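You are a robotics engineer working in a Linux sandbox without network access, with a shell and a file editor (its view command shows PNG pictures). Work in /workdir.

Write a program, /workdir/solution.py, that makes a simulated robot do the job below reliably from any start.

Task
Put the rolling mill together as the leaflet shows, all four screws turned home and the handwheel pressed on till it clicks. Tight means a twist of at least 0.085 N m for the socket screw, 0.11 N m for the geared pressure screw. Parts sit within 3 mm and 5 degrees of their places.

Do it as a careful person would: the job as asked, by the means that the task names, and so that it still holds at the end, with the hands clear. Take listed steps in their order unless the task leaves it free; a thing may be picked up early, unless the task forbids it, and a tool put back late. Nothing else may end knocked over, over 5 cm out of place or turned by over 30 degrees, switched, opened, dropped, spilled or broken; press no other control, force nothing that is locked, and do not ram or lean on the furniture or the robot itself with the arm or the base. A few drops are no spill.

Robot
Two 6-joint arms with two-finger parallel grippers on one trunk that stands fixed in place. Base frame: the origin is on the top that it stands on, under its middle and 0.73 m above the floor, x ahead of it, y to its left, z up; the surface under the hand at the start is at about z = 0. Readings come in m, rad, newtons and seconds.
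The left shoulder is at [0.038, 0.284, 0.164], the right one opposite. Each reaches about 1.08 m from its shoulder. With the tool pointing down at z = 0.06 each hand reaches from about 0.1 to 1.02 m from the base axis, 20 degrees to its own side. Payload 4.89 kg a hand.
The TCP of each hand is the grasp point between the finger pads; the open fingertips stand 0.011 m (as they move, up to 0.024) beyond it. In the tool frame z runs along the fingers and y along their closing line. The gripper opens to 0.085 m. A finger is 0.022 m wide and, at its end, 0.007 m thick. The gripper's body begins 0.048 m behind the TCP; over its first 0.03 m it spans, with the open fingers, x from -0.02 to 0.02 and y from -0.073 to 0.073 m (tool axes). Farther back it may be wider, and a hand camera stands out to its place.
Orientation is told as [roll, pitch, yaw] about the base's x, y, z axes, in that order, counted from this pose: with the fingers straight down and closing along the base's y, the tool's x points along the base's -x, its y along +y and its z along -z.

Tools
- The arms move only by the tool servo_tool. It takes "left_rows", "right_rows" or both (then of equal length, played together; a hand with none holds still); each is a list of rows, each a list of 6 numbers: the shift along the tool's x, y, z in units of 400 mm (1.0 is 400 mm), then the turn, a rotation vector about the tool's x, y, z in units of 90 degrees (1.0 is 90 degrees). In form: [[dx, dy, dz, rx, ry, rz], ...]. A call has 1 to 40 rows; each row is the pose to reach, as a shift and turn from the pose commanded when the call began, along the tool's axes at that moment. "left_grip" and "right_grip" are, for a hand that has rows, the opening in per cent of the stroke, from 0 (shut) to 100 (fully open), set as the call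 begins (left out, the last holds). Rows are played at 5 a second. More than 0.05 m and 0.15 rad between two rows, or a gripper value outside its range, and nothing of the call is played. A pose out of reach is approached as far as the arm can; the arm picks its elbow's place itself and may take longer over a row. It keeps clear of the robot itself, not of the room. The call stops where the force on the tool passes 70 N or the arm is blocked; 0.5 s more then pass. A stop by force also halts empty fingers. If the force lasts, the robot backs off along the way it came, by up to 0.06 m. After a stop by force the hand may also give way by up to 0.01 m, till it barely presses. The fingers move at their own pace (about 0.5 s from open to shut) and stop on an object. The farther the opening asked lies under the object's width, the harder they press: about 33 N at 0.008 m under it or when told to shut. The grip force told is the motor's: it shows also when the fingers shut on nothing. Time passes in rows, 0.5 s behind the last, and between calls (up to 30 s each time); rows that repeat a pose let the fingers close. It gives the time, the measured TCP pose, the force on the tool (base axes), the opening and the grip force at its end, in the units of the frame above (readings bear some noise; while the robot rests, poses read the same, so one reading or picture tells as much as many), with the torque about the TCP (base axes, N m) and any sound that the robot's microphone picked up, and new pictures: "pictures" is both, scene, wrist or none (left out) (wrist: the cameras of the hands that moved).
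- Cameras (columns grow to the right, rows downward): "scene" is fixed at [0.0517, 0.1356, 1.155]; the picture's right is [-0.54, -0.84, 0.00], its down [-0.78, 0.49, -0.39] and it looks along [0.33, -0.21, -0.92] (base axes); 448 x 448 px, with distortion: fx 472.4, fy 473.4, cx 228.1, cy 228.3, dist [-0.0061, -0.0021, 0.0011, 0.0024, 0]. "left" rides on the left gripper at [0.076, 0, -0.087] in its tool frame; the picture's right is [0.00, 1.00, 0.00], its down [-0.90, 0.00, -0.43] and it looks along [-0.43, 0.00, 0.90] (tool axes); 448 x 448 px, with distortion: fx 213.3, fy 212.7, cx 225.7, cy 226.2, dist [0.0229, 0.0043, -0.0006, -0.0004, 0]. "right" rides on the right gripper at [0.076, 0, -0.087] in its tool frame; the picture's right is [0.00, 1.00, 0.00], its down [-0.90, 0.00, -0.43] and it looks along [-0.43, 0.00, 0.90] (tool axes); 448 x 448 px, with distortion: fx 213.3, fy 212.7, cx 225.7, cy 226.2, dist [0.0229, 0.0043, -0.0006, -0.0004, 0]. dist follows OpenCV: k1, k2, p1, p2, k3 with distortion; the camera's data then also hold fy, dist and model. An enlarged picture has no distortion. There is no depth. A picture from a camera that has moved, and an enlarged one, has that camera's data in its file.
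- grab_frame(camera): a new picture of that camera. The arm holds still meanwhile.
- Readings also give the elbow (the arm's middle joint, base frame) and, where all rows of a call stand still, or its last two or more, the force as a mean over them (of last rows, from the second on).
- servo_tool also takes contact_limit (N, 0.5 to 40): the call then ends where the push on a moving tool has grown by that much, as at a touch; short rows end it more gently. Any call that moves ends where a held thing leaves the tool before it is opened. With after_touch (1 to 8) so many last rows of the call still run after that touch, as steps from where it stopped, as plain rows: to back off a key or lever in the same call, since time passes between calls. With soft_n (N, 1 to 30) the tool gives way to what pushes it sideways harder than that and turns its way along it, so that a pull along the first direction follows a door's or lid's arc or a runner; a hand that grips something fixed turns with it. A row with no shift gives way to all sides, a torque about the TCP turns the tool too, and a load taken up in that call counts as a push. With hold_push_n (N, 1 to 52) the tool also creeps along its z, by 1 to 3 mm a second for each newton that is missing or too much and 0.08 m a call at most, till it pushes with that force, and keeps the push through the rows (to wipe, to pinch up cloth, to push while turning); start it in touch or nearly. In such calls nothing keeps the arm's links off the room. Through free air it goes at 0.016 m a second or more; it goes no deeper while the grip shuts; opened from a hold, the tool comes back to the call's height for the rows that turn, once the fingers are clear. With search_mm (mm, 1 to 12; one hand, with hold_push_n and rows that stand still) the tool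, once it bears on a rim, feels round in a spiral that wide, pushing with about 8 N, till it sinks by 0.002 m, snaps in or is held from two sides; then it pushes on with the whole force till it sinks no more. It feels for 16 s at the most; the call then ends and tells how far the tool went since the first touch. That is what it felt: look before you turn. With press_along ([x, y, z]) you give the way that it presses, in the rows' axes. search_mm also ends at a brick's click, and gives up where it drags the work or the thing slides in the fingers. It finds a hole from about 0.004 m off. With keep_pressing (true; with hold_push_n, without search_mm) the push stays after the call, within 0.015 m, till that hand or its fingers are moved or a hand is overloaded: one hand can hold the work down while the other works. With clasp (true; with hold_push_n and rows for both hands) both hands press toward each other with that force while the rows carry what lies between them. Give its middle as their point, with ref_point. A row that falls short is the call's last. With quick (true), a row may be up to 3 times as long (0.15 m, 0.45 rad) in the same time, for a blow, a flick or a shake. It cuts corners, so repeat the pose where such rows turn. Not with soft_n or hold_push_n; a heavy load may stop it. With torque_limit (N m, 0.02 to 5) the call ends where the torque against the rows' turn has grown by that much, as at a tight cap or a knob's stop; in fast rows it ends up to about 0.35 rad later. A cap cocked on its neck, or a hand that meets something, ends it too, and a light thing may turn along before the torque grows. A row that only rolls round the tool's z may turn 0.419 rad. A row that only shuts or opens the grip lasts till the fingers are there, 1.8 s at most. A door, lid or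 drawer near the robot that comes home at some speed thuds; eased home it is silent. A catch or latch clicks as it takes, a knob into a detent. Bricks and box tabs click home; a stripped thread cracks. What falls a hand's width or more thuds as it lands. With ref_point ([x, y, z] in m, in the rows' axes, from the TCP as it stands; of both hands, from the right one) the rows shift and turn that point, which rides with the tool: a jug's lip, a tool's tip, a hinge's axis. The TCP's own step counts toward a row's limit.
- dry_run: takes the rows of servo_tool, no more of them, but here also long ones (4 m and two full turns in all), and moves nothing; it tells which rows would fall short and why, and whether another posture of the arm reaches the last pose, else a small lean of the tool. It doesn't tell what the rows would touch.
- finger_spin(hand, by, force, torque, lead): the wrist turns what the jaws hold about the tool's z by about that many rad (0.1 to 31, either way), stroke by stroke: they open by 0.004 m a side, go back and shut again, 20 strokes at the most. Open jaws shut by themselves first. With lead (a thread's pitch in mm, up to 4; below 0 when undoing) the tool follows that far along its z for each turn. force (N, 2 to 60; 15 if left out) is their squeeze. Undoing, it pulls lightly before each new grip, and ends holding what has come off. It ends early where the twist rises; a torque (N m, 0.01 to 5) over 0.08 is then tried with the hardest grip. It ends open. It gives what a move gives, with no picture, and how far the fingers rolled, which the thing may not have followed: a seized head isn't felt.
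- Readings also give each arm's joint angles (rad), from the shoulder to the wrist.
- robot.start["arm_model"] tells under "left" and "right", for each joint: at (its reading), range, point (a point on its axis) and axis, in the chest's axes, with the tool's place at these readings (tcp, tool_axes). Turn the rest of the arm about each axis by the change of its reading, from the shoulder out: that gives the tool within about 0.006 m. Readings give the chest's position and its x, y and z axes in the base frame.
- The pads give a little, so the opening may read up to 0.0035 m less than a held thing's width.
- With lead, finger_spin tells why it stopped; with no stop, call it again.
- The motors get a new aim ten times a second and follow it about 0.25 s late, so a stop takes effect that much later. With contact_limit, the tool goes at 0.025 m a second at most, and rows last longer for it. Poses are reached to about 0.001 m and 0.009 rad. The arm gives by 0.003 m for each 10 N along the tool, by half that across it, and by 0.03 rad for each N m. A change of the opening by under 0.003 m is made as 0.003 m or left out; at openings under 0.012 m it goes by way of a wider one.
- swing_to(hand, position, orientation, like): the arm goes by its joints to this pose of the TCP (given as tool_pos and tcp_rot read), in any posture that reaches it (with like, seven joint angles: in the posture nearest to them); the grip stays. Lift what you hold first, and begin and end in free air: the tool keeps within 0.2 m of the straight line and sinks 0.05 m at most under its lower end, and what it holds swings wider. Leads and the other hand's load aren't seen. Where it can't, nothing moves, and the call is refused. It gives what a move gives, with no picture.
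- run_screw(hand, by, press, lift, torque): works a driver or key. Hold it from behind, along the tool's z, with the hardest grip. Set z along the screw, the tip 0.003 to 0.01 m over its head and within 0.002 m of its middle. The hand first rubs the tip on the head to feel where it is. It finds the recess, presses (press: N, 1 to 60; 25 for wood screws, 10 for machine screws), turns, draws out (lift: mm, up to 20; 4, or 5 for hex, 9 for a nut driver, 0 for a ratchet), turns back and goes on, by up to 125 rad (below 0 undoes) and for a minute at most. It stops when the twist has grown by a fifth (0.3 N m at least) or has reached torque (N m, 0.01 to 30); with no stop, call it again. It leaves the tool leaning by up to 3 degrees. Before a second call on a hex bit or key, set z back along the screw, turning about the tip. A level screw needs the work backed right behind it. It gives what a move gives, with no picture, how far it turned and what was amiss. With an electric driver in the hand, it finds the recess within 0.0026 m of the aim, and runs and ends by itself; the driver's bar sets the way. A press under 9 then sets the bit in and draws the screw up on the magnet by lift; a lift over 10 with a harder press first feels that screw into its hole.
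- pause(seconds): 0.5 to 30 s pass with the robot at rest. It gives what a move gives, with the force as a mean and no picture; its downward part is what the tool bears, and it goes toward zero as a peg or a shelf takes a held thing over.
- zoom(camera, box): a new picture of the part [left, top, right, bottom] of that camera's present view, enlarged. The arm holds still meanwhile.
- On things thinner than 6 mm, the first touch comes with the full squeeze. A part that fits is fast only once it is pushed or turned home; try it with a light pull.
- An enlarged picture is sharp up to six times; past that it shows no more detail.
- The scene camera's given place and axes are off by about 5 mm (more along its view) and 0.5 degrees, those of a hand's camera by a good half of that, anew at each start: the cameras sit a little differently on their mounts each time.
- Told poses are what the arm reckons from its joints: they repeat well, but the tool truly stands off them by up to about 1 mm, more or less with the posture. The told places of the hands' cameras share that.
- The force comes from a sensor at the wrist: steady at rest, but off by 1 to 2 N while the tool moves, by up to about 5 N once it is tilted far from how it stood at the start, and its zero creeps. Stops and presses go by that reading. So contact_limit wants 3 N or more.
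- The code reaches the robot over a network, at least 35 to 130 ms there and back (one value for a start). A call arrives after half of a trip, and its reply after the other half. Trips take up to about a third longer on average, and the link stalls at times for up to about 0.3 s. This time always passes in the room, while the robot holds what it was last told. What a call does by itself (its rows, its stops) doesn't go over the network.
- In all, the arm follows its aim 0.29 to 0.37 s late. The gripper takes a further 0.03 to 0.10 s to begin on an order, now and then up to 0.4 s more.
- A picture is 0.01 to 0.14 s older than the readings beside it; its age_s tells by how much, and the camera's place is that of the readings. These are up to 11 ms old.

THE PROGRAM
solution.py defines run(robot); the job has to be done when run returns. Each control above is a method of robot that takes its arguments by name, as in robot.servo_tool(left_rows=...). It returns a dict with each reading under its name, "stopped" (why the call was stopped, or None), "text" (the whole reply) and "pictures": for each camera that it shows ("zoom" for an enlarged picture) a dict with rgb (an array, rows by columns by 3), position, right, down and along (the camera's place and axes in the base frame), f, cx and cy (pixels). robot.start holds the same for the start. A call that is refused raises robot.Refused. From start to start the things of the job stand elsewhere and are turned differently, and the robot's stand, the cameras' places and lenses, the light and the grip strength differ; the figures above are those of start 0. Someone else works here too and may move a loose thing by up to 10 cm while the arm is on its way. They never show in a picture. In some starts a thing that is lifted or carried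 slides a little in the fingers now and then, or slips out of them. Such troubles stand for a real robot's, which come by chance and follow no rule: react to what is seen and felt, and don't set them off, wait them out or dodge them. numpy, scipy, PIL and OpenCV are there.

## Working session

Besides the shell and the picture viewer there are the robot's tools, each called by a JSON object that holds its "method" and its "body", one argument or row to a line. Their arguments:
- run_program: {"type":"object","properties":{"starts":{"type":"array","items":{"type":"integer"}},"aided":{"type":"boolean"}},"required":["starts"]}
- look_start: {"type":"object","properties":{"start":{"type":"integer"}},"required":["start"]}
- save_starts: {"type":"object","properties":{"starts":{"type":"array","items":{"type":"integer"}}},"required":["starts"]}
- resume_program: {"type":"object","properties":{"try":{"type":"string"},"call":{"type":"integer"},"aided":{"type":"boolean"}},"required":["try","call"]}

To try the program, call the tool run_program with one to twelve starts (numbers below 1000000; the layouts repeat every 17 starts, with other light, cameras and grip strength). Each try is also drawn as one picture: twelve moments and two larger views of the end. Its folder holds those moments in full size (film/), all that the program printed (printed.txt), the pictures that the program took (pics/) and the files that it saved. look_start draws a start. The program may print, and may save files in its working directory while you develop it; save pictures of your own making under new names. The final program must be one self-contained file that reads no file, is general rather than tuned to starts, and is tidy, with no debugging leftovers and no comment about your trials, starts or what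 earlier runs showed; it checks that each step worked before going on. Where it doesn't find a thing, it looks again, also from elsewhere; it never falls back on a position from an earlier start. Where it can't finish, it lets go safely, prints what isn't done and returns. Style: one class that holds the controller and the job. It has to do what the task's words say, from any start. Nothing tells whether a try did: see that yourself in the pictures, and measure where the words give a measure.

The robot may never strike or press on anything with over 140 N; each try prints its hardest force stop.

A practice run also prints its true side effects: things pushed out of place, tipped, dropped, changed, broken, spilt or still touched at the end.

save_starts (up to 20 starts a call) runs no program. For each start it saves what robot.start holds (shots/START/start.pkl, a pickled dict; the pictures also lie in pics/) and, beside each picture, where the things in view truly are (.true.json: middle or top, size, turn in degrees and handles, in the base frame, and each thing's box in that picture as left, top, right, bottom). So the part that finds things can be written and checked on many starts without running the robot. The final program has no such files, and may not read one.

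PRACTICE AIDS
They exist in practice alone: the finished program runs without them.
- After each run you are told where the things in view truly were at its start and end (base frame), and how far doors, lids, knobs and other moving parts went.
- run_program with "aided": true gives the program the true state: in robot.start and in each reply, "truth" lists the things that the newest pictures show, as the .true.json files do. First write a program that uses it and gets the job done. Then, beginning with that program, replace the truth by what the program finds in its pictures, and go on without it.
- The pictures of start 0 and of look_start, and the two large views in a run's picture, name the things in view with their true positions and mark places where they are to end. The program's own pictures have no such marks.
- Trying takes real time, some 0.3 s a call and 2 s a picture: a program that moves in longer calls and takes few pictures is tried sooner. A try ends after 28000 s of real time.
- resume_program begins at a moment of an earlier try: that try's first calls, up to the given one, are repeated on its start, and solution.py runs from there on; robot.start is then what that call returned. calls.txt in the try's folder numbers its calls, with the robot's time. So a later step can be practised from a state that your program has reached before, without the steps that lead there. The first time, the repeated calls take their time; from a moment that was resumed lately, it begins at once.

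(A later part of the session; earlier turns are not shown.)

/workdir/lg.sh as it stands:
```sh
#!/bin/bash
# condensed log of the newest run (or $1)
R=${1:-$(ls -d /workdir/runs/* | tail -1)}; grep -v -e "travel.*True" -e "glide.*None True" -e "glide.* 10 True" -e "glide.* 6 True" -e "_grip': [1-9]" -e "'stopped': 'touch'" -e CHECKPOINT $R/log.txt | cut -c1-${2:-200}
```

```bash
cd /workdir && cat src/70_handle*
```

```text
    # ------------------------------------------------------------ choosing a grasp

    def pickings(self, world, hand, part_kind, pose, grasp):
        """The best way to take a part at this pose with this grasp, or None."""
        now, pose, options = joints(hand, self.tool(hand)), levelled(part_kind, pose), []
        for symmetry in part_kind.symmetries:
            tool = pose @ symmetry @ grasp.pose
            q = joints(hand, tool, 0.1) if tool[2, 2] < -0.3 else None
            if q is not None and joints(hand, tool @ shift(z=-STAND_OFF), 0.1) is not None:
                cost = grasp.cost + 3 * (1 + tool[2, 2]) + 0.1 * np.abs(q - now).max() + 4 * max(0.0, q[2] - 2.45)
                options.append((cost, tool))
        best = None
        for cost, tool in sorted(options, key=lambda o: o[0]):
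            if best and best.cost <= cost:
                break
            if apply(tool, gripper(grasp.width).points)[:, 2].min() < 0.9 * MM \
                    or any(apart(tool, bad) < 0.02 for bad in self.barred[hand]):
                continue
            path = [tool @ shift(z=-d) for d in (0.0, 0.015, 0.04, 0.07, STAND_OFF)] + [shift(z=0.04) @ tool]
            for spare in (20, 12, 7):
                opening = min(grasp.width + spare, 85)
                room = self.clearance(world, hand, tool, opening, enough=0.008)
                if room > 0.8 * MM:
                    room = min([room, self.clearance(world, hand, tool, grasp.width, enough=0.008)]
                               + [self.clearance(world, hand, p, opening, enough=0.008) for p in path[1:]])
                total = cost + 0.03 * (20 - spare) + 3 * (1 - room / 0.008) ** 2
                if room > 0.8 * MM and (not best or total < best.cost):
                    best = Record(cost=total, hand=hand, grasp=grasp, tool=tool, opening=opening, put=None)
                if room > 0.006:
                    break
        return best

    def placings(self, world, hand, part_kind, seat, grasp):
        """The best way to bring a part held with this grasp to its seat, or None."""
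        best, way = None, self.way_in(part_kind)
        for symmetry in part_kind.symmetries:
            tool = self.frame.pose @ seat @ symmetry @ grasp.pose
            q = joints(hand, tool, 0.15)
            if tool[2, 2] > -0.2 or q is None:
                continue
            cost = 2 * (1 + tool[2, 2]) - tool[2, 0] + 0.05 * abs(q[5]) + 0.3 * abs(q[4] - PI / 2) \
                + 0.3 * max(0.0, q[3] - 2.5) + 4 * max(0.0, q[2] - 2.45)
            if best and best.cost <= cost:
                continue
            short, opening = self.lowest(world, hand, tool, way, grasp.width, part_kind), grasp.width + 7
            if short is None:
                continue
            path = [shift(*way * d * MM) @ tool for d in np.linspace(short, part_kind.free + 15, 5)]
            path += [path[-1] @ shift(z=-0.05)] + [path[0] @ shift(z=-d) for d in (0.03, 0.07) if part_kind.name == "wheel"]
            room = min(self.clearance(world, hand, p, opening, enough=0.008) for p in path[1:])
            cost += 0.05 * short + (1 - room / 0.008) ** 2
            if room > 1.2 * MM and (not best or cost < best.cost):
                best = Record(cost=cost, tool=tool, short=short)
        return best

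    def lowest(self, world, hand, tool, way, width, part_kind):
        """How many mm short of the seat the hand has to stop to keep clear of the mill, or None."""
        first = part_kind.thread.start if part_kind.thread else 0.0
        for short in np.arange(first, max(first, part_kind.drop) + 0.1, 1.0):
            pose = shift(*way * short * MM) @ tool
            if all(self.clearance(world, hand, pose, w, enough=0.003) > 1.5 * MM for w in (width, width + 7)):
                return short
        return None

    def way_in(self, part_kind):
        """The direction from a part's seat back to where it comes from."""
        return self.frame.pose[:3, :3] @ (-Y if part_kind.name == "wheel" else Z)

    def plan(self, part, seat, hands=HANDS, pose=None):
        """The best hand and grasp that take the part straight to its seat, or None."""
        world, best = self.scenery(part), None
        for hand, grasp in itertools.product(hands, [g for g in part.kind.grasps if g.mounts]):
            pick = self.pickings(world, hand, part.kind, part.pose if pose is None else pose, grasp)
            if pick and (not best or pick.cost < best.cost):
                pick.place = self.placings(world, hand, part.kind, seat, grasp)
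                if pick.place:
                    pick.cost += pick.place.cost + 1.5 * (self.cameras[hand].frame is None)
                    best = pick if not best or pick.cost < best.cost else best
        return best

    def detour(self, part, seat, hands=HANDS):
        """The best hand and grasp that take the part to a free place where it is easier to get at, or None."""
        world, picks = self.scenery(part), []
        for grasp, hand in itertools.product(part.kind.grasps, hands):
            if len(picks) > 11 and grasp.cost > picks[11].cost:
                break
            pick = self.pickings(world, hand, part.kind, part.pose, grasp)
            picks = sorted(picks + [pick] * bool(pick), key=lambda p: p.cost)
        return self.way_station(part, seat, picks) if picks else None

    def way_station(self, part, seat, picks):
        """The first of the picks that can set the part down where it can be taken on from; that place is noted in it."""
        world, part_kind = self.scenery(part), part.kind
        for rest, spot, yaw in itertools.product(part_kind.rests, self.free_spots(part), np.arange(8) * PI / 4):
            pose = shift(*spot) @ turn("z", yaw) @ rest
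            pose = shift(*(spot - apply(pose, part_kind.centre)) * [1, 1, 0]) @ pose
            for pick in picks:
                pick.put = self.pickings(world, pick.hand, part_kind, pose, pick.grasp)
                if pick.put and pick.put.cost < pick.cost + 2:
                    if rest is part_kind.rests[0] and not self.plan(part, seat, pose=pose):
                        break
                    return pick
        return None

    def free_spots(self, part, count=3):
        """Places on the bare table near the frame with room all round, the best first."""
        grid = np.array([(x, y, self.frame.pose[2, 3]) for x in np.arange(0.2, 0.62, 0.02)
                         for y in self.frame.pose[1, 3] + np.arange(-0.36, 0.37, 0.02)])
        world = self.scenery(part)
        room = np.min([distances(world, grid + h * Z).min(0) - spread for h, spread in ((0, 0), (0.12, 0.03))]
                      + [[cv2.pointPolygonTest(np.float32(self.outline), spot[:2], True) for spot in grid]], axis=0)
        merit = np.minimum(room - part.kind.radius, 0.06) - 0.05 * norm(grid - self.frame.pose[:3, 3], axis=1)
        spots = []
        for spot in grid[np.argsort(-merit)][:150]:
            if all(norm(spot - s) > 0.07 for s in spots):
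                spots.append(spot)
        return spots[:count]

    # ------------------------------------------------------------ taking and putting

    def in_sight(self, part, tool):
        """The share of the part that a hand's camera would see from this pose of the tool."""
        eye = Record(pose=shift(*apply(tool, CAMERA)), own=[])
        self.cover(part, [eye])
        points = apply(part.pose, part.kind.bulk.points[::len(part.kind.bulk.points) // 40 + 1]) + 0.002 * Z
        covered = [hidden(solids, apply(inv(pose), points), apply(inv(pose), eye.pose[:3, 3])) for solids, pose in eye.covers]
        return 1 - np.any(covered, axis=0).mean()

    def side_view(self, hand, part, others):
        """A close picture of the part from another side than from the other poses of the tool."""
        def direction(tool):
            ray = apply(tool, CAMERA) - middle(part)
            return ray / norm(ray)

        near, options = joints(hand, others[-1] if others else self.tool(hand)), []
        for distance, yaw, tilt in itertools.product((0.2, 0.27, 0.35), np.arange(12) * PI / 6, (0.0, 0.3, 0.6, 0.85)):
            view = viewpoint(middle(part), distance + part.kind.radius / 2, yaw, tilt)
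            q = joints(hand, view, 0.1)
            if q is not None:
                parallax = min([norm(direction(view) - direction(other)) for other in others] + [0.45])
                options.append((0.3 * norm(q - near) + 8 * (distance - parallax) + 5 * (1 - self.in_sight(part, view)), view))
        world = self.scenery()
        for _, view in sorted(options, key=lambda o: o[0]):
            if self.clearance(world, hand, view, self.width(hand)) > 0.015 and self.travel(hand, view):
                return self.portrait(hand, part, 0.015)
        raise RuntimeError(f"no close view of the {part.kind.name}")

    def examine(self, hand, part, pics):
        """Fits a loose part to close pictures; tells whether they show it there."""
        starts = phases(part.kind)
        if part.kind.name == "socket screw":
            part.pose, centre = levelled(part.kind, part.pose), shift(*part.kind.centre)
            starts = [centre @ turn("x", flip) @ turn("y", tilt) @ inv(centre) for flip in (0, PI) for tilt in (0, -0.4, 0.4)]
        part.pose, score = self.match(part, pics, [0.005, 0.005, 0.003, 0.1, 0.1, 0.15], (24, 12, 6, 3), starts=starts)
        part.source = None
        flat = settled(part.kind, part.pose, self.cameras[hand].frame[2, 3])
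        if flat is not None:
            part.pose = flat
            part.pose, score = self.match(part, pics, [0.002, 0.002, 0, 0, 0, 0.03], (6, 3))
        if self.in_sight(part, pics[-1].own[0][1]) > 0.8:
            part.pose, score = self.match(part, pics[-1:], [0.002, 0.002, 0, 0, 0, 0.03], (6, 3))
        return score > 0.25

    def take(self, part, choose):
        """Looks at the part from close by and grips it in the way that choose finds; returns that choice."""
        pics, chosen = [], choose(HANDS)
        for _ in range(10):
            hand = chosen.hand if chosen else pics[0].hand if pics else HANDS[int(middle(part)[1] < 0)]
            if self.cameras[hand].frame is None:
                self.calibrate(hand)
            pics = [pic for pic in pics if pic.hand == hand]
            over = [chosen.tool @ shift(z=-STAND_OFF)] if chosen else []
            if len(pics) > 1 and (not chosen or apart(self.tool(hand), over[0]) < 0.04):
                break
            if chosen and abs(self.width(hand) - chosen.opening) > 3:
                self.fingers(hand, chosen.opening)
            over = [pose for pose in over if self.in_sight(part, pose) > 0.8]
            while len(pics) + len(over) < 2:
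                pics.append(self.side_view(hand, part, [pic.own[0][1] for pic in pics] + over))
            if chosen:
                if not self.travel(hand, chosen.tool @ shift(z=-STAND_OFF), [chosen.tool, shift(z=0.04) @ chosen.tool]):
                    self.barred[hand].append(chosen.tool)
                    chosen = choose(HANDS)
                    continue
                pics.append(self.portrait(hand, part))
            if not self.examine(hand, part, pics):
                part.state = "lost"
                raise RuntimeError(f"the {part.kind.name} is not where it was")
            chosen = choose([hand]) or choose(HANDS)
        else:
            chosen = None
        if chosen:
            self.grip(part, chosen)
        return chosen

    def grip(self, part, chosen):
        hand, tool, width = chosen.hand, chosen.tool, chosen.grasp.width
        if abs(self.width(hand) - chosen.opening) > 3:
            self.fingers(hand, chosen.opening)
        self.glide(hand, tool @ shift(z=-0.06))
        arrived = self.glide(hand, tool @ shift(z=-0.004), 6)
        if arrived:
            self.glide(hand, tool, 6, 0.002)
            self.fingers(hand, 0)
        if not arrived or not -4.5 < self.width(hand) - width < 3:
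            self.fingers(hand, chosen.opening)
            self.glide(hand, self.tool(hand) @ shift(z=-STAND_OFF))
            part.state = "lost"
            raise RuntimeError(f"the fingers missed the {part.kind.name}")
        slip = untwist(inv(self.tool(hand)) @ tool) * [1, 0, 1, 0, 1, 0]
        self.held = Record(hand=hand, part=part, grasp=chosen.grasp, width=self.width(hand), nominal=inv(tool) @ part.pose,
                           grip=twist(slip) @ inv(tool) @ part.pose)
        self.glide(hand, shift(z=0.04) @ tool, stride=0.01)

    def let_go(self, hand, spare=7):
        held, self.held = self.held, None
        self.fingers(hand, held.width + spare + 1.5)

    def put_down(self, hand, tool):
        """Sets the held part on the table."""
        part = self.held.part
        tool = tool @ self.held.nominal @ inv(self.held.grip)
        if not self.travel(hand, shift(z=0.04) @ tool, [tool]):
            raise RuntimeError(f"no way to put the {part.kind.name} down")
        self.glide(hand, shift(z=0.003) @ tool, 5)
        self.glide(hand, shift(z=-0.002) @ tool, 3, 0.001)
        self.let_go(hand, 14)
        self.glide(hand, self.aims[hand] @ shift(z=-0.06), stride=0.01)

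    def insert(self, part, seat, chosen):
        """Brings the held part to its seat, or as near to it as the fingers can; tells how many mm it falls short of that."""
        hand, part_kind = chosen.hand, part.kind
        way = self.way_in(part_kind)
        self.set_frame(self.cameras[hand].frame)
        place = self.placings(self.scenery(), hand, part_kind, seat, chosen.grasp)
        if place is None:
            raise RuntimeError(f"no room at the seat of the {part_kind.name}")
        part.seat = inv(self.frame.pose) @ place.tool @ self.held.nominal

        def tool_at(distance):
            return shift(*way * distance * MM) @ self.frame.pose @ part.seat @ inv(self.held.grip)

        def left():
            return (self.tool(hand) - tool_at(place.short))[:3, 3] @ way / MM

        if not self.travel(hand, tool_at(part_kind.free + 15), [tool_at(place.short)]):
            raise RuntimeError(f"no way to the seat of the {part_kind.name}")
        for _ in range(3):
            self.aim(hand)
            self.glide(hand, tool_at(part_kind.free + 8))
            self.glide(hand, tool_at(part_kind.entry + 2.5), 6)
            if not self.glide(hand, tool_at(part_kind.entry - 5), 5, 0.001):
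                self.play(hand, [self.aims[hand]] * 3, hold_push_n=8, search_mm=3,
                          press_along=(-way @ self.aims[hand][:3, :3]).tolist())
            aside = untwist(inv(tool_at(place.short + left())) @ self.tool(hand))[:3] * (left() < part_kind.entry - place.short)
            if self.glide(hand, tool_at(min(place.short + 3, place.short + left())) @ shift(*aside * (norm(aside) > MM)), 8):
                touches = place.short == 0 or part_kind.drop == 0
                self.glide(hand, shift(*-way * (left() + 2.5 * touches) * MM) @ self.aims[hand], 5, 0.001)
            if left() < 2.5:
                return left()
            self.glide(hand, shift(*way * (part_kind.free + 15 - place.short - left()) * MM) @ self.aims[hand], 20)
        raise RuntimeError(f"the {part_kind.name} does not go in")
```

```bash
cd /workdir && cat src/75_drive* src/80_job* tools/dev.py
```

```text
    # ------------------------------------------------------------ turning screws

    def stroke_range(self, hand, tool, width, screw):
        """The pose that begins the longest clear turn of the hand about the tool's z, and how long that is."""
        world, step, best = self.scenery(screw), 0.2, (0.0, None)
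        poses = [tool @ turn("z", k * step) for k in range(64)]
        wrists = [joints(hand, pose, 0.25) for pose in poses]
        clear = [q is not None and self.clearance(world, hand, pose, width, enough=0.002) > 0.8 * MM
                 for pose, q in zip(poses[:32], wrists)]
        for first in range(32):
            last = first
            while clear[first] and last - first < 25 and clear[(last + 1) % 32] and wrists[last + 1] is not None \
                    and abs(wrists[last + 1][5] - wrists[last][5]) < 2 * step:
                last += 1
            best = max(best, ((last - first) * step, poses[first]), key=lambda b: b[0])
        return best[1], best[0]

    def roll(self, hand, angle, step, **options):
        """Turns the hand about the tool's z; tells whether it got through without a stop."""
        count = int(abs(angle) / step) + 1
        return self.play(hand, [self.aims[hand] @ turn("z", angle * k / count) for k in range(1, count + 1)], **options)

    def height_over_seat(self, hand, part):
        """How many mm short of its seat a picture shows the part, and how well it shows it at all."""
        self.set_frame(self.cameras[hand].frame)
        pic = self.snap(hand, middle(part), max(0.05, part.kind.radius + 0.01))
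        self.set_frame(self.match(self.frame, [pic], [0.001, 0.001, 0.001, 0, 0, 0], (6, 3))[0])
        way, pic = self.way_in(part.kind), self.portrait(hand, part, 0.008)
        along = inv(part.pose)[:3, :3] @ way
        starts = [shift(*along * d * MM) @ spin for d in (0, 4, 9) for spin in phases(part.kind)]
        sigma = 0.0004 + 0.003 * np.abs(way)
        pose, score = self.match(part, [pic], [*sigma, 0.01, 0.01, 0.03], (12, 6, 3), starts=starts)
        return (apply(pose, part.kind.centre) - middle(part)) @ way / MM, score

    def drive(self, part):
        """Turns a screw that stands in its hole home with the fingers, stroke by stroke."""
        thread = part.kind.thread
        opening = thread.width + 6

        def over(height):
            point = apply(self.frame.pose @ part.seat, [0, 0, (thread.tips + fingertip(thread.width) + height) * MM])
            return upright(*point)

        ranges = {hand: self.stroke_range(hand, over(0), opening, part) for hand in HANDS}
        hand = part.hand = max(HANDS, key=lambda h: ranges[h][1] + 1.5 * (h == part.hand))
        begin, span = ranges[hand]
        if span < 1:
            raise RuntimeError(f"no room to turn the {part.kind.name}")
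        if self.cameras[hand].frame is None:
            self.calibrate(hand)
        turned = inv(over(0)) @ begin
        self.fingers(hand, opening)
        if not self.travel(hand, over(35) @ turned, [begin]):
            raise RuntimeError(f"no way to the {part.kind.name}")
        self.height_over_seat(hand, part)
        if not self.glide(hand, over(0) @ turned, 5):
            self.glide(hand, over(35) @ turned)
            raise RuntimeError(f"the fingers don't get round the {part.kind.name}")
        rolled = 0.0
        while rolled < 2 * PI * (thread.start + 4) / thread.pitch:
            self.fingers(hand, 0)
            if abs(self.width(hand) - thread.width) > 3:
                break
            free = self.roll(hand, span, 0.4, torque_limit=0.08)
            angle = (heading(begin) - heading(self.aims[hand]) + 0.5) % (2 * PI) - 0.5
            self.fingers(hand, opening)
            self.roll(hand, -angle, 0.4)
            rolled += max(angle, 1.0)
            if not free and self.tighten(hand, thread, opening):
                break
        self.fingers(hand, opening)
        self.glide(hand, over(45) @ turned)

    def tighten(self, hand, thread, opening):
        """Gives a screw that has begun to bind its last, slow turn; tells whether it came to a stop."""
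        self.fingers(hand, 0)
        before = heading(self.aims[hand])
        stopped = not self.roll(hand, 1.0, 0.04, torque_limit=thread.twist)
        if stopped:
            self.roll(hand, 0.25, 0.04, torque_limit=0.3)
        angle = wrap(before - heading(self.aims[hand]))
        self.fingers(hand, opening)
        if not stopped:
            self.roll(hand, -angle, 0.4)
        return stopped

    def press_wheel(self, wheel):
        """Pushes the handwheel's hub along its shaft with the fingertips, one on either side of the shaft."""
        world, way = self.scenery(wheel), self.way_in(wheel.kind)
        for hand, lean, roll in itertools.product((wheel.hand, *HANDS), (0.8, 0.6, 0.45), (PI / 2, -PI / 2)):
            tool = self.frame.pose @ turn("x", lean) @ turn("z", roll) @ DOWN
            upper_edge = tool[:3, :3] @ [11 * np.sign(tool[2, 0]), 0, fingertip(14)]
            tool[:3, 3] = wheel.pose[:3, 3] + (6 * way - upper_edge) * MM
            start = shift(*way * 0.03) @ tool
            if min(self.clearance(world, hand, shift(*way * d) @ tool, 14) for d in (0.007, 0.03)) > 3 * MM:
                if self.cameras[hand].frame is None:
                    self.calibrate(hand)
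                self.fingers(hand, 14)
                if self.travel(hand, start, [tool]):
                    self.glide(hand, shift(*-way * 0.003) @ tool, 4)
                    self.glide(hand, shift(*-way * 0.014) @ tool, 38, 0.001)
                    self.glide(hand, start)
                    wheel.hand = hand
                    return
        raise RuntimeError("no way to press the wheel")

    # ------------------------------------------------------------ the job

    def fetch(self, name, seat):
        """Takes a part of this kind in a grasp that can bring it to the seat, by way of a free place if need be."""
        for part in self.named(name, "lost"):
            self.search(part)
        if not self.named(name, "loose"):
            raise RuntimeError(f"no {name} was found")
        plans = [(self.plan(part, seat), part) for part in self.named(name, "loose")]
        part = min(plans, key=lambda plan: plan[0].cost if plan[0] else 99)[1]
        for _ in range(3):
            chosen = self.take(part, lambda hands: self.plan(part, seat, hands) or self.detour(part, seat, hands))
            if chosen is None:
                break
            if chosen.put is None:
                return part, chosen
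            self.put_down(chosen.hand, chosen.put.tool)
        raise RuntimeError(f"the fingers find no hold on the {name}")

    def mount(self, name, seat):
        """Brings a part of this kind to the seat and lets go of it there."""
        part, chosen = self.fetch(name, seat)
        hand = part.hand = chosen.hand
        self.insert(part, seat, chosen)
        self.let_go(hand)
        part.state = "mounted"
        self.set_frame(self.frame.pose)
        away = -self.aims[hand][:3, 2] if name == "wheel" else Z
        self.glide(hand, shift(*away * 0.03) @ self.aims[hand], 10)
        self.glide(hand, shift(*away * 0.04) @ self.aims[hand])
        return part

    def fasten(self, part):
        """Makes sure that a part sits on its seat, turning or pressing it home where it has to be."""
        name, hand = part.kind.name, part.hand
        self.height_over_seat(hand, part)
        if part.kind.thread:
            self.drive(part)
            self.height_over_seat(part.hand, part)
        elif name == "wheel":
            self.press_wheel(part)
            self.height_over_seat(part.hand, part)
        elif name == "bridge":
            self.things = [t for t in self.things if t is not part]
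            self.frame.kind = KINDS["bridged frame"]

    def recover(self, seat):
        """After a mishap: sets down what is held and lifts the hands clear."""
        for hand in HANDS:
            self.aims[hand] = self.tool(hand)
            if self.tool(hand)[2, 3] < 0.25:
                self.glide(hand, shift(z=0.03) @ self.aims[hand], 15)
        if self.held:
            held = self.held
            pick = self.way_station(held.part, seat, [Record(hand=held.hand, grasp=held.grasp, cost=4.0)])
            if pick:
                self.put_down(held.hand, pick.put.tool)

    def step(self, name, seat):
        """One step of the leaflet, tried again after a mishap."""
        part = trouble = None
        self.barred = {hand: [] for hand in HANDS}
        for _ in range(5):
            try:
                if trouble:
                    self.recover(seat)
                if part is None or part.state != "mounted":
                    part = self.mount(name, seat)
                return self.fasten(part)
            except (RuntimeError, self.robot.Refused) as error:
                trouble = error
                self.report(trouble)
        raise RuntimeError(str(trouble))

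    def report(self, trouble):
        print("trying again:", trouble)

    def withdraw(self):
        for hand in HANDS:
            self.park(hand, self.frame.pose[:3, 3])
"""development harness: logging, checkpoints, truth. Not part of the final program."""
import os,sys,pickle,time,json,traceback
import numpy as np, cv2
from PIL import Image
np.set_printoptions(precision=2,suppress=True,linewidth=200)
def attach(G):
    Base=G['RollingMill']; KINDS=G['KINDS']; untwist=G['untwist']; inv=np.linalg.inv; Record=G['Record']
    U=np.array([1000]*3+[180/np.pi]*3)
    def f6(P): return np.array2string(untwist(P)*U,precision=2,separator=' ')
    G['f6']=f6
    class Counted:
        def __init__(s,r,n=0): s._r=r; s.n=n; s.start=r.start; s.Refused=r.Refused
        def __getattr__(s,k):
            f=getattr(s._r,k)
            def g(**kw):
                s.n+=1; s.last=f(**kw); return s.last
            return g
    class Pk(pickle.Pickler):
        def persistent_id(s,o):
            for k,v in KINDS.items():
                if o is v: return k
            if type(o) is Record and hasattr(o,'looks'): return ('pic',{k:v for k,v in vars(o).items() if k in('pose','f','centre','camera','hand')})
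    class Up(pickle.Unpickler):
        def persistent_load(s,k): return KINDS[k] if isinstance(k,str) else Record(**k[1])
    class Dev(Base):
        verbose=True; nv=0
        def __init__(s,robot,resume=None):
            s.logf=open('log.txt','w',buffering=1); s.t0=time.time(); os.makedirs('v',exist_ok=True)
            if resume:
                s.__dict__.update(Up(open(resume,'rb')).load()); s.robot=Counted(robot,s.ncall); s.readings.update(robot.start)
            else: super().__init__(Counted(robot))
        def log(s,*a): print(f"[{s.robot.n} t{s.readings['t']:.0f} r{time.time()-s.t0:.0f}]",*a,file=s.logf)
        def checkpoint(s,name):
            s.ncall=s.robot.n
            d={k:v for k,v in s.__dict__.items() if k not in('robot','logf','t0')}
            d['readings']={k:v for k,v in s.readings.items() if k!='pictures'}
            Pk(open(f'ck_{name}.pkl','wb')).dump(d); s.log('CHECKPOINT',name)
        def call(s,control,**kw):
            r=super().call(control,**kw)
            h=kw.get('hand') or ('left' if 'left_rows' in kw else 'right')
            if control!='servo_tool' or r['stopped'] or 'hold_push_n' in kw or 'sound' in r['text'] or h+'_grip' in kw:
                extra={k:v for k,v in r.items() if not k.startswith(('left','right','chest')) and k not in('text','pictures','t','truth') and not k.startswith(('stopped in','hardest','stops so')) and v}
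                if 'as much as was asked' in str(r['stopped']): extra['stopped']='touch'
                s.log(' call',control,h,{k:v for k,v in kw.items() if 'rows' not in k and k!='hand'},'w%.1f'%s.width(h),'F',np.array(r[h+'_ft_force']),'T',np.array(r[h+'_torque']),extra)
            return r
        def glide(s,hand,goal,limit=None,stride=0.02):
            d=np.linalg.norm(s.tool(hand)[:3,3]-goal[:3,3])*1000
            ok=super().glide(hand,goal,limit,stride)
            if s.verbose: s.log(' glide %.1f'%d,limit,ok,'err',f6(inv(goal)@s.tool(hand)),'F',np.array(s.readings[hand+'_ft_force']))
            return ok
        def shortfall(s,hand,path):
            r=super().shortfall(hand,path)
            if r: s.log('  dry',hand,str(r)[:130])
            return r
        def travel(s,hand,goal,then=()):
            ok=super().travel(hand,goal,then)
            if s.verbose or not ok: s.log(' travel',hand,goal[:3,3]*1000,ok,'err',f6(inv(goal)@s.tool(hand)) if ok else '')
            return ok
        def draw(s,thing,pose,pics,tag):
            ims=[]
            for pic in pics:
                if pic.free is not None: continue
                im=pic.rgb.copy(); sh=thing.kind.shape; i=G['showing'](sh,pose,pic)
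                for x,y in G['project'](pic,G['apply'](pose,sh.points[i])): cv2.circle(im,(int(x*16),int(y*16)),14,(255,0,255),-1,cv2.LINE_AA,4)
                cv2.putText(im,f'{s.robot.n} {thing.kind.name} {tag}',(4,16),0,0.55,(255,255,0),1,cv2.LINE_AA); ims.append(im)
            s.nv+=1
            for k,im in enumerate(ims): Image.fromarray(im).save(f'v/{s.robot.n:04d}_{s.nv:03d}{"abcdefghij"[k%10]}.jpg',quality=90)
        def match(s,thing,pics,sigma,reaches=(12,6,3),axes=np.eye(3),starts=(np.eye(4),)):
            pose,score=super().match(thing,pics,sigma,reaches,axes,starts)
            A=np.eye(4); A[:3,:3]=axes; A[:3,3]=G['middle'](thing)
            s.log(' match',thing.kind.name,len(pics),'score %.2f'%score,'at',G['apply'](pose,thing.kind.centre)*1000,'moved',f6(inv(A)@pose@inv(thing.pose)@A))
            s.draw(thing,pose,pics,'%.2f'%score)
            return pose,score
        def calibrate(s,hand):
            v,s.verbose=s.verbose,False
            pics=super().calibrate(hand); s.verbose=v
            s.log('calib',hand,len(pics),f6(s.cameras[hand].error),'frame',f6(s.frame.pose),np.array([G['agreement'](s.frame.kind.shape,s.frame.pose,[p]) for p in pics]))
            return pics
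        def grip(s,part,c):
            s.log('grip',part.kind.name,c.hand,'cost %.2f'%c.cost,'open',c.opening,'tool z',c.tool[:3,2],'at',c.tool[:3,3]*1000)
            return super().grip(part,c)
        def insert(s,part,seat,c):
            r=super().insert(part,seat,c); s.log('inserted',part.kind.name,'left',r); return r
        def report(s,e):
            s.log('TROUBLE',e); s.troubles=getattr(s,'troubles',0)+1
            if not isinstance(e,RuntimeError): traceback.print_exc(file=s.logf)
        def height_over_seat(s,hand,part):
            r=super().height_over_seat(hand,part); s.log('height',part.kind.name,np.array(r)); return r
        def prepare(s,pics):
            pickle.dump([{k:v for k,v in vars(p).items() if k in('rgb','told','pose','f','centre','covers','free','camera','hand','own')} for p in pics],open(f'pics_{s.robot.n}.pkl','wb'))
            return super().prepare(pics)
        def find(s,kd,pics,c,*a):
            f=super().find(kd,pics,c,*a); s.log('find',kd.name,[(round(float(t.score),2),*(G['middle'](t)*1000).round().astype(int).tolist()) for t in f[:c+1]]); return f
        def put_down(s,hand,tool):
            s.log('put down',tool[:3,3]*1000,'z',tool[:3,2]); return super().put_down(hand,tool)
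        def roll(s,hand,angle,step,**o):
            a=G['heading'](s.tool(hand)); r=super().roll(hand,angle,step,**o)
            if angle>0: s.log(' roll %.2f'%angle,o,r,'went %.2f'%((a-G['heading'](s.tool(hand)))%6.283),'F',np.array(s.readings[hand+'_ft_force']),'Tz %.3f'%s.readings[hand+'_torque'][2])
            return r
    return Dev
def start0(m,G):
    at,turn,K,Record=G['at'],G['turn'],G['KINDS'],G['Record']; d=np.radians
    def add(n,x,y,z,yaw,state='loose',post=np.eye(4)):
        t=Record(kind=K[n],pose=at(x,y,z)@turn('z',yaw)@post,state=state); m.things.append(t); return t
    m.wall=0.73; m.frame=add('frame',378,-80,0,0,'fixed'); add('rest',313.5,156,0,0.05,'fixed'); add('board',462,-295.5,0,0.017,'fixed'); add('key',464,-438,0,0.017,'fixed')
    add('leaflet',542,-117.5,0,0,'fixed'); add('leaflet',560,560,0,0,'fixed')
    for n,x,y,a in (('bearing',157,-10,-71),('bearing',642,243,86),('saddle',504,103,-78),('saddle',551,254,110),('block',248,7,166),('block',476,-30,-135)): add(n,x,y,0,d(a+90))
    add('long roller',277.5,154,31,0.05); add('short roller',349.5,158,31,0.05); add('guard',456,237,0,1.807); add('bridge',196,-94,0,1.324)
    add('geared screw',310,-74,0,0); add('geared screw',491,-154,0,0)
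    add('tee',397,-439,6,d(-169+90)); add('socket screw',216,-162.5,3,d(-60),post=turn('y',1.47)); add('socket screw',384.5,-336,9,d(69.6),post=turn('y',1.47))
    add('wheel',462,-295.5,53,0.017)
    return add
```

```bash
cd /workdir && ./lg.sh runs/025_start25 220 | tail -90
```

```text
[286 t319 r513] height block [0.49 0.65]
[286 t319 r513] STEP 7 block
[293 t325 r520]  match block 2 score 0.71 at [451.9  189.35   9.72] moved [-0.57  0.67  0.31 -0.72  0.52 -0.61]
[293 t325 r520]  match block 2 score 0.72 at [451.93 189.4    9.41] moved [ 0.03  0.05  0.   -0.    0.    0.05]
[293 t325 r520]  match block 1 score 0.77 at [451.95 189.33   9.41] moved [ 0.02 -0.08  0.   -0.   -0.    0.12]
[293 t325 r520] grip block left cost 0.58 open 51 tool z [-0. -0. -1.] at [451.95 189.33  33.25]
[297 t332 r528]  call servo_tool left {'left_grip': 0.0} w31.2 F [ 1.2 -0.3  0.4] T [0.03 0.12 0.01] {}
[301 t337 r537]  match block 1 score 0.73 at [ 380.04 -127.59  160.47] moved [-0.69  0.21  0.44  0.03 -0.09 -0.07]
[302 t337 r538]  match frame 1 score 0.54 at [379.25 -64.48  67.87] moved [ 0.24  0.1  -0.06 -0.    0.    0.07]
[305 t341 r545]  glide 7.2 5 True err [-0.61  0.31 -0.28 -0.19  0.12  0.21] F [ 0.3 -0.9 -0.6]
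[306 t342 r546]  glide 6.8 8 True err [-0.78 -0.    0.32 -0.31  0.11  0.21] F [ 0.7  0.1 -0.6]
[307 t343 r548]  glide 2.5 5 True err [-0.24  0.2   0.36 -0.21  0.09  0.16] F [ 0.7  0.6 -0.7]
[307 t343 r548] inserted block left -0.12243194543953342
[311 t347 r553]  match frame 1 score 0.55 at [379.96 -64.51  67.78] moved [ 0.95  0.08 -0.15 -0.    0.   -0.  ]
[312 t347 r554]  match block 1 score 0.76 at [ 379.54 -126.37  111.98] moved [-0.18  0.19  0.27 -0.04  0.02 -0.26]
[312 t347 r554] height block [0.27 0.76]
[312 t347 r554] STEP 8 guard
[319 t354 r562]  match guard 2 score 0.73 at [617.76 218.54  59.12] moved [ 0.71  8.29  0.12  0.34 -0.24  0.26]
[319 t354 r562]  match guard 2 score 0.66 at [617.58 218.23  59.41] moved [-0.17 -0.31  0.    0.   -0.    0.07]
[319 t354 r562]  match guard 1 score 0.66 at [617.53 218.17  59.41] moved [-0.05 -0.06  0.    0.    0.   -0.03]
[319 t354 r562] grip guard left cost 0.07 open 74 tool z [ 0.  0. -1.] at [617.53 218.17 115.77]
[323 t360 r568]  call servo_tool left {'left_grip': 0.0} w54.0 F [ 0.2 -0.1  3.6] T [0.02 0.14 0.01] {}
[328 t369 r583]  match guard 1 score 0.57 at [378.88  -8.06 209.55] moved [ 0.55  0.56  0.97  0.   -0.16  0.01]
[329 t369 r584]  match frame 1 score 0.48 at [378.28 -65.14  68.03] moved [-0.72 -0.56  0.1  -0.    0.    0.01]
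[332 t374 r591]  glide 7.4 5 True err [-0.39 -0.37 -0.16  0.1  -0.   -0.15] F [ 0.7 -0.3 -0.7]
[333 t379 r601]  glide 105.2 8 True err [-0.21  0.05 -0.15  0.1  -0.11 -0.15] F [ 0.3  0.1 -0.2]
[334 t380 r603]  glide 5.8 5 False err [-0.06 -0.07 -3.47  0.19 -0.09 -0.11] F [0.5 0.1 1.2]
[334 t380 r603] inserted guard left 0.8529509262825181
[338 t384 r609]  match frame 1 score 0.58 at [378.66 -65.49  67.24] moved [-0.34 -0.9  -0.69 -0.    0.   -0.  ]
[339 t384 r610]  match guard 1 score 0.64 at [378.47  -9.33  70.01] moved [-0.25  0.16  1.2   0.05  0.05  0.2 ]
[339 t384 r610] height guard [1.2  0.64]
[339 t384 r610] STEP 9 bridge
[348 t394 r624]  match bridge 2 score 0.75 at [ 206.06 -245.8    23.82] moved [-0.58  3.78  3.82  2.46 -2.39  0.85]
[348 t394 r624]  match bridge 1 score 0.72 at [ 206.04 -245.81   23.82] moved [-0.03 -0.    0.   -0.    0.    0.  ]
[348 t394 r624] grip bridge left cost 0.37 open 44 tool z [ 0.04  0.04 -1.  ] at [ 205.84 -246.01   28.55]
[353 t401 r633]  call servo_tool left {'left_grip': 0.0} w31.9 F [0.4 0.8 1. ] T [0.01 0.12 0.  ] {}
[357 t406 r641]  match bridge 1 score 0.69 at [379.45 -79.93 171.51] moved [-0.34  0.93 -0.38  0.01  0.3   0.05]
[358 t406 r641]  match frame 1 score 0.51 at [378.83 -64.88  67.88] moved [-0.17 -0.29 -0.05 -0.    0.    0.01]
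[361 t410 r647]  glide 7.7 5 True err [ 0.13 -0.06  0.35 -0.02 -0.17 -0.  ] F [ 1.   0.1 -2.4]
[362 t411 r648]  glide 0.7 8 True err [ 0.13  0.04 -0.65  0.1  -0.17  0.11] F [ 0.4 -0.1 -2.4]
[363 t413 r651]  glide 6.6 5 False err [ 0.27  0.32 -3.4   0.08 -0.01  0.08] F [ 1.   0.1 -2. ]
[363 t413 r651] inserted bridge left 0.44588388212972574
[367 t417 r656]  match frame 1 score 0.59 at [379.09 -64.74  67.85] moved [ 0.09 -0.16 -0.08 -0.    0.   -0.  ]
[368 t417 r657]  match bridge 1 score 0.72 at [378.71 -79.84 148.04] moved [-0.08 -0.    0.7  -0.18  0.12 -0.06]
[368 t417 r657] height bridge [0.7  0.72]
[368 t417 r657] STEP 10 socket screw
[377 t436 r686]  match socket screw 2 score 0.19 at [ 459.8  -333.92   14.21] moved [ 0.72  0.93  3.78  0.31 -2.19  2.31]
[377 t436 r686]  match socket screw 1 score 0.20 at [ 459.86 -333.85   14.21] moved [ 0.07  0.07  0.   -0.    0.    0.14]
[377 t436 r686] TROUBLE the socket screw is not where it was
[378 t438 r689]  glide 30.0 15 True err [ 0.01 -0.32  0.3  -0.11  0.   -0.  ] F [ 0.6 -0.1 -0.4]
[380 t444 r695] TROUBLE the left arm was stopped on its way
[398 t450 r713] find socket screw [(0.64, 458, -331, 14), (0.35, 742, -278, 5), (0.33, 274, 74, 11)]
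[408 t468 r737]  match socket screw 2 score 0.57 at [ 458.25 -329.02    8.84] moved [ 0.52  2.07 -5.37 -2.45  3.99 -0.72]
[408 t468 r737]  match socket screw 2 score 0.46 at [ 458.15 -329.18   10.84] moved [-0.1  -0.16  0.    0.    0.   -0.42]
[408 t468 r737]  match socket screw 1 score 0.56 at [ 458.06 -329.1    10.84] moved [-0.09  0.08  0.   -0.    0.    0.15]
[412 t477 r751]  match socket screw 3 score 0.49 at [ 458.2  -329.25   10.45] moved [ 0.13 -0.15 -0.39  3.17  0.98 -0.25]
[412 t477 r751]  match socket screw 3 score 0.48 at [ 458.15 -329.19   10.84] moved [-0.04  0.06  0.   -0.   -0.    0.11]
[412 t477 r751]  match socket screw 1 score 0.50 at [ 458.13 -329.22   10.84] moved [-0.02 -0.03  0.    0.    0.    0.47]
[412 t477 r755] grip socket screw left cost 2.61 open 47 tool z [ 0.  0. -1.] at [ 458.11 -329.22   31.4 ]
[416 t488 r764]  call servo_tool left {'left_grip': 0.0} w25.8 F [0.1 0.  0.4] T [0.01 0.01 0.03] {}
[417 t489 r766] put down [239.97 -79.67  25.32] z [ 0.  0. -1.]
[422 t497 r779]  glide 36.1 5 True err [-0.08 -0.17 -0.28 -0.14 -0.06 -0.1 ] F [ 0.7 -0.4  0.3]
[423 t499 r782]  glide 5.3 3 False err [-0.28 -0.17 -1.98 -0.09 -0.06 -0.1 ] F [ 0.5 -0.6  0.8]
[433 t512 r798]  match socket screw 2 score 0.51 at [241.72 -79.8    4.25] moved [ 1.86  0.17 -0.5  -0.07  2.61  0.23]
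[433 t512 r798]  match socket screw 2 score 0.47 at [241.83 -79.79   4.84] moved [ 0.11  0.01  0.   -0.   -0.    0.01]
[433 t512 r798]  match socket screw 1 score 0.56 at [242.26 -79.76   4.84] moved [0.43 0.03 0.   0.   0.   0.21]
[433 t512 r798] grip socket screw left cost 3.60 open 30 tool z [ 0.16  0.   -0.99] at [223.02 -79.94  27.56]
[437 t519 r805]  call servo_tool left {'left_grip': 0.0} w9.5 F [0.2 0.1 1.3] T [-0.01  0.04  0.  ] {}
[442 t527 r817]  match socket screw 1 score 0.47 at [353.39 -33.58 167.65] moved [ 0.11 -0.19  1.47  0.01  3.19  0.02]
[443 t527 r818]  match bridged frame 1 score 0.74 at [379.39 -64.23  83.8 ] moved [ 0.45  0.38 -0.14 -0.    0.    0.03]
[446 t531 r823]  glide 7.3 5 False err [ 2.9   0.42 -1.16 -0.13  0.   -0.15] F [-2.2 -1.1 -3.1]
[447 t535 r829]  call servo_tool left {'hold_push_n': 8, 'search_mm': 3, 'press_along': [-0.9495051005503605, -0.0014329542174217763, 0.31374832377410444]} w0.0 F [-1.5  0.2 -2.6] T [0.   0.12 0.16] {'stopped': 'stopped 
[447 t535 r829] TROUBLE the socket screw slipped out
[448 t537 r831]  glide 30.0 15 True err [ 0.4  -0.02  0.25  0.   -0.    0.02] F [-2.3 -0.3 -2.1]
[470 t555 r859] find socket screw [(0.35, 267, 166, 11), (0.33, 241, 165, 11), (0.31, 223, 166, 11)]
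[530 t585 r925] find socket screw [(0.42, 744, 83, 5), (0.39, 742, -223, 5), (0.38, 742, -239, 5)]
[536 t598 r941]  match socket screw 2 score 0.25 at [743.36  82.46   3.15] moved [  -0.9    -0.9    -1.56    0.36   13.93 -174.71]
[536 t598 r941]  match socket screw 1 score 0.26 at [743.38  82.37   3.15] moved [ 0.02 -0.09  0.    0.   -0.    0.27]
[536 t598 r941] TROUBLE the fingers find no hold on the socket screw
[537 t600 r944]  glide 30.0 15 True err [ 0.13 -0.1  -0.12 -0.    0.17  0.  ] F [-1.4  0.9  2.2]
[543 t603 r949]  match socket screw 2 score 0.23 at [742.13  82.44   4.52] moved [-1.25  0.07  1.37  0.89 -2.26  1.04]
[543 t603 r949]  match socket screw 1 score 0.21 at [742.13  82.53   4.52] moved [-0.01  0.09  0.    0.   -0.    0.35]
[543 t603 r949] TROUBLE the socket screw is not where it was
Traceback (most recent call last):
  File "solution.py", line 1768, in run
    m.step(*LEAFLET_ORDER[k]); m.next = k + 1; m.checkpoint(str(k + 1))
    ~~~~~~^^^^^^^^^^^^^^^^^^^
  File "solution.py", line 1746, in step
    raise RuntimeError(str(trouble))
RuntimeError: the socket screw is not where it was
```

```bash
cd /workdir && grep -n "STEP 9" runs/025_start27/log.txt; awk '/STEP 9/{f=1} f' runs/025_start27/log.txt | cut -c1-220 | head -90
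```

```text
499:[559 t664 r980] STEP 9 bridge
[559 t664 r980] STEP 9 bridge
[560 t666 r982]  call servo_tool right {'right_grip': 61.1764705882353} w52.4 F [ 0.6 -0.5 -0.3] T [0.07 0.09 0.  ] {}
[562 t668 r984]  travel right [ 323.02 -579.3   178.45] True err [ 0.23  0.08 -0.41 -0.16  0.17 -0.19]
[565 t671 r987]  travel right [ 315.49 -635.1   132.07] True err [-0.06  0.01  0.26  0.26 -0.1   0.1 ]
[566 t671 r988]  match bridge 2 score 0.72 at [ 326.17 -604.7    32.14] moved [ 3.14 -1.26  7.53  1.96 10.12 -0.  ]
[566 t671 r988]  match bridge 1 score 0.72 at [ 326.23 -604.83   32.14] moved [ 0.06 -0.13  0.   -0.   -0.   -0.02]
[568 t673 r989]  travel right [ 344.64 -608.39  135.19] True err [ 0.1   0.44 -0.1   0.3  -0.16 -0.14]
[569 t673 r990]  match bridge 3 score 0.73 at [ 326.28 -604.65   32.13] moved [ 0.04  0.17 -0.01  0.06  0.09  0.02]
[569 t673 r990]  match bridge 1 score 0.79 at [ 326.5  -604.53   32.13] moved [ 0.23  0.12 -0.   -0.   -0.    0.01]
[569 t673 r990] grip bridge right cost 0.52 open 52 tool z [-0.18  0.03 -0.98] at [ 327.34 -604.69   36.79]
[570 t674 r992]  glide 40.1 None True err [-0.4   0.05 -0.41  0.08 -0.02 -0.14] F [ 1.1  0.7 -0.3]
[571 t677 r994]  glide 56.4 6 True err [ 0.36  0.09  0.1   0.08 -0.02 -0.14] F [1.1 0.5 0.1]
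[572 t678 r995]  glide 3.9 6 True err [-0.12  0.28 -0.68  0.08 -0.08 -0.13] F [ 0.7  0.1 -0.4]
[573 t679 r996]  call servo_tool right {'right_grip': 0.0} w31.9 F [1.  2.2 2.3] T [-0.14  0.16  0.1 ] {}
[574 t681 r998]  glide 39.3 None True err [-0.01  0.09  0.68  0.08 -0.14 -0.12] F [ 0.4  0.8 -4.6]
[576 t684 r1001]  call servo_tool right {} w0.0 F [ 0.7  0.5 -0.5] T [-0.07  0.09  0.03] {'stopped': 'stopped in row 10 (right hand): the held thing left the tool; the commanded pose is now the measured one'}
[576 t684 r1001] TROUBLE the bridge slipped out
[577 t686 r1003]  glide 30.0 15 True err [-0.39 -0.5   0.6  -0.    0.11  0.  ] F [ 0.1  0.5 -0.2]
[579 t689 r1006]  travel right [ 418.73 -480.03  450.  ] True err [ 0.63 -0.77 -0.1   0.11 -0.23 -0.11]
[580 t690 r1007]  call servo_tool right {'right_grip': 100.0} w85.1 F [ 0.6 -0.1 -0.3] T [0.02 0.08 0.01] {}
[588 t693 r1013]  travel right [ 418.73 -280.03  450.  ] True err [ 0.33  0.43 -0.4   0.4  -0.17  0.  ]
[594 t693 r1020] find bridge [(0.15, 392, -455, 20), (0.12, 397, -515, 26), (0.1, 378, -380, 171)]
[596 t698 r1024]  travel right [ 500. -620.  450.] True err [-0.1  -0.5   1.4  -0.29  0.    0.  ]
[604 t701 r1033]  travel right [ 280. -850.  450.] True err [ 0.7  -0.6   0.6  -0.23 -0.11 -0.11]
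[612 t704 r1042]  travel right [ 330. -380.  450.] True err [0.   0.7  0.   0.17 0.   0.  ]
[620 t707 r1049]  travel right [250. -80. 450.] True err [-0.8  -0.6  -1.1   0.17 -0.11  0.  ]
[628 t710 r1056]  travel right [ 500. -150.  450.] True err [-0.8  -0.8  -0.2  -0.11  0.11  0.  ]
[636 t714 r1064]  travel right [ 380. -600.  450.] True err [ 0.7  -0.1   1.2  -0.29 -0.11 -0.  ]
[638 t716 r1067]  travel left [500. 200. 450.] True err [-0.5   0.    0.2  -0.17 -0.11  0.11]
[646 t719 r1074]  travel left [300. 220. 450.] True err [ 0.8   0.    0.8   0.11 -0.29  0.11]
[652 t719 r1085] find bridge [(0.12, 422, -446, 20), (0.11, 378, -380, 171), (0.07, 456, -489, 20)]
[654 t728 r1093]  travel left [420. 350. 450.] True err [-0.6   0.5   0.    0.11  0.    0.11]
[662 t732 r1099]  travel left [250.  50. 450.] True err [-0.9 -0.9  0.8 -0.4  0.   0. ]
[670 t735 r1107]  travel left [550.  50. 450.] True err [ 0.1   0.7   0.5   0.29  0.11 -0.  ]
[678 t740 r1116]  travel left [380. 600. 450.] True err [1.6  0.5  0.5  0.4  0.   0.06]
[680 t742 r1119]  travel right [ 400. -250.  450.] True err [-0.3   0.1   0.    0.17  0.    0.  ]
[688 t744 r1125]  travel right [ 550. -380.  450.] True err [-0.7   0.3   0.5  -0.11  0.11 -0.11]
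[696 t748 r1133]  travel right [ 300. -620.  450.] True err [ 0.5   0.8   0.9  -0.17 -0.17 -0.06]
[704 t750 r1140]  travel right [ 480. -850.  450.] True err [ 0.6   0.    1.5  -0.11  0.17  0.  ]
[710 t750 r1153] find bridge [(0.1, 379, -383, 171), (0.07, 422, -446, 20), (0.04, 365, -504, 26)]
[710 t750 r1153] TROUBLE the bridge is not to be found
[712 t762 r1161]  travel right [ 418.73 -480.03  450.  ] True err [-0.17 -0.17  0.5   0.11  0.    0.  ]
[720 t765 r1168]  travel right [ 418.73 -280.03  450.  ] True err [-0.77  0.03  0.    0.11  0.11 -0.  ]
[726 t765 r1174] find bridge [(0.15, 392, -456, 20), (0.08, 369, -521, 26), (0.08, 378, -379, 171)]
[728 t769 r1177]  travel right [ 500. -620.  450.] True err [ 0.2  -1.3  -0.1  -0.29  0.    0.  ]
[736 t772 r1185]  travel right [ 280. -850.  450.] True err [ 0.9   1.    0.2  -0.11  0.    0.  ]
[744 t776 r1193]  travel right [ 330. -380.  450.] True err [-0.4   0.5   0.8   0.23  0.    0.  ]
[752 t779 r1201]  travel right [250. -80. 450.] True err [-1.3   0.2  -0.4   0.23 -0.11  0.  ]
[760 t782 r1209]  travel right [ 500. -150.  450.] True err [-0.4  -0.1   0.5   0.    0.11  0.  ]
[768 t787 r1219]  travel right [ 380. -600.  450.] True err [ 0.2  -0.1   0.2   0.    0.11  0.  ]
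[770 t791 r1223]  travel left [500. 200. 450.] True err [-1.1   0.2   0.7  -0.11 -0.23 -0.  ]
[778 t794 r1231]  travel left [300. 220. 450.] True err [-1.   -0.4   1.4  -0.11 -0.23 -0.  ]
[784 t794 r1241] find bridge [(0.12, 421, -445, 20), (0.1, 378, -379, 171), (0.07, 457, -489, 20)]
[786 t802 r1248]  travel left [420. 350. 450.] True err [-0.3   0.4  -0.4  -0.11 -0.11 -0.  ]
[794 t805 r1255]  travel left [250.  50. 450.] True err [-0.7  -0.8   0.8  -0.29 -0.4  -0.  ]
[802 t809 r1262]  travel left [550.  50. 450.] True err [ 0.7   0.9   0.6  -0.11  0.11  0.  ]
[810 t814 r1270]  travel left [380. 600. 450.] True err [ 0.7  -0.5   0.7  -0.11  0.17  0.  ]
[812 t817 r1273]  travel right [ 400. -250.  450.] True err [ 0.1   0.1  -0.8   0.23  0.    0.  ]
[820 t820 r1280]  travel right [ 550. -380.  450.] True err [1.  0.2 0.1 0.  0.  0. ]
[828 t824 r1288]  travel right [ 300. -620.  450.] True err [-0.3  -0.4   0.7  -0.11  0.11  0.  ]
[836 t827 r1294]  travel right [ 480. -850.  450.] True err [ 0.4  -0.3   0.9  -0.11  0.11  0.  ]
[842 t827 r1309] find bridge [(0.13, 421, -445, 20), (0.1, 381, -382, 171), (0.02, 367, -512, 20)]
[842 t827 r1309] TROUBLE the bridge is not to be found
[844 t840 r1318]  travel right [ 418.73 -480.03  450.  ] True err [-0.27  0.43  0.5   0.23 -0.34  0.  ]
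[852 t842 r1326]  travel right [ 418.73 -280.03  450.  ] True err [-0.77  0.23  0.1   0.29 -0.34  0.  ]
[858 t842 r1333] find bridge [(0.15, 392, -455, 20), (0.1, 396, -517, 26), (0.08, 378, -379, 171)]
[860 t848 r1338]  travel right [ 500. -620.  450.] True err [ 0.2  -0.1   1.   -0.11 -0.23 -0.  ]
[868 t851 r1346]  travel right [ 280. -850.  450.] True err [-0.2   0.9  -0.3  -0.11  0.11  0.  ]
[876 t856 r1356]  travel right [ 330. -380.  450.] True err [-0.4  -0.3   0.4  -0.11  0.11  0.  ]
[884 t859 r1365]  travel right [250. -80. 450.] True err [-0.6   0.4   0.2   0.23 -0.11  0.  ]
[892 t862 r1374]  travel right [ 500. -150.  450.] True err [-1.2  -0.5   0.4  -0.11  0.11  0.  ]
[900 t865 r1384]  travel right [ 380. -600.  450.] True err [ 1.5   0.6  -0.1  -0.29 -0.11 -0.  ]
[902 t868 r1387]  travel left [500. 200. 450.] True err [-0.7  -0.2  -1.5   0.11 -0.23  0.  ]
[910 t870 r1394]  travel left [300. 220. 450.] True err [-0.7   0.6  -0.6   0.23 -0.4   0.  ]
[916 t870 r1406] find bridge [(0.13, 422, -445, 20), (0.1, 378, -379, 171), (0.07, 458, -489, 20)]
[918 t879 r1412]  travel left [420. 350. 450.] True err [ 0.4  -0.1   0.4   0.    0.11  0.  ]
[926 t883 r1422]  travel left [250.  50. 450.] True err [-1.1   0.1   0.    0.11  0.11 -0.  ]
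[934 t886 r1430]  travel left [550.  50. 450.] True err [-0.5   0.6   0.4   0.    0.23  0.  ]
[942 t890 r1440]  travel left [380. 600. 450.] True err [1.5  0.5  0.4  0.17 0.   0.  ]
[944 t892 r1443]  travel right [ 400. -250.  450.] True err [-1.   -0.5   0.5   0.23  0.    0.  ]
[952 t895 r1451]  travel right [ 550. -380.  450.] True err [ 0.   -1.1   1.   -0.11  0.11  0.  ]
[960 t898 r1460]  travel right [ 300. -620.  450.] True err [ 0.8   1.    0.2  -0.17 -0.23 -0.  ]
[968 t901 r1468]  travel right [ 480. -850.  450.] True err [ 0.1  -0.2  -0.2  -0.17  0.17  0.  ]
[974 t901 r1483] find bridge [(0.13, 422, -445, 20), (0.1, 379, -383, 171), (0.06, 386, -491, 20)]
[974 t901 r1483] TROUBLE the bridge is not to be found
[976 t913 r1493]  travel right [ 418.73 -480.03  450.  ] True err [0.43 0.43 1.7  0.23 0.   0.  ]
[984 t915 r1501]  travel right [ 418.73 -280.03  450.  ] True err [-0.47  0.13  1.1   0.4   0.    0.  ]
[990 t915 r1509] find bridge [(0.15, 392, -455, 20), (0.09, 396, -516, 26), (0.07, 378, -382, 171)]
[992 t920 r1512]  travel right [ 500. -620.  450.] True err [ 0.3  -0.5   0.4  -0.11  0.    0.  ]
[1000 t923 r1521]  travel right [ 280. -850.  450.] True err [0.9  0.1  0.8  0.11 0.   0.  ]
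```

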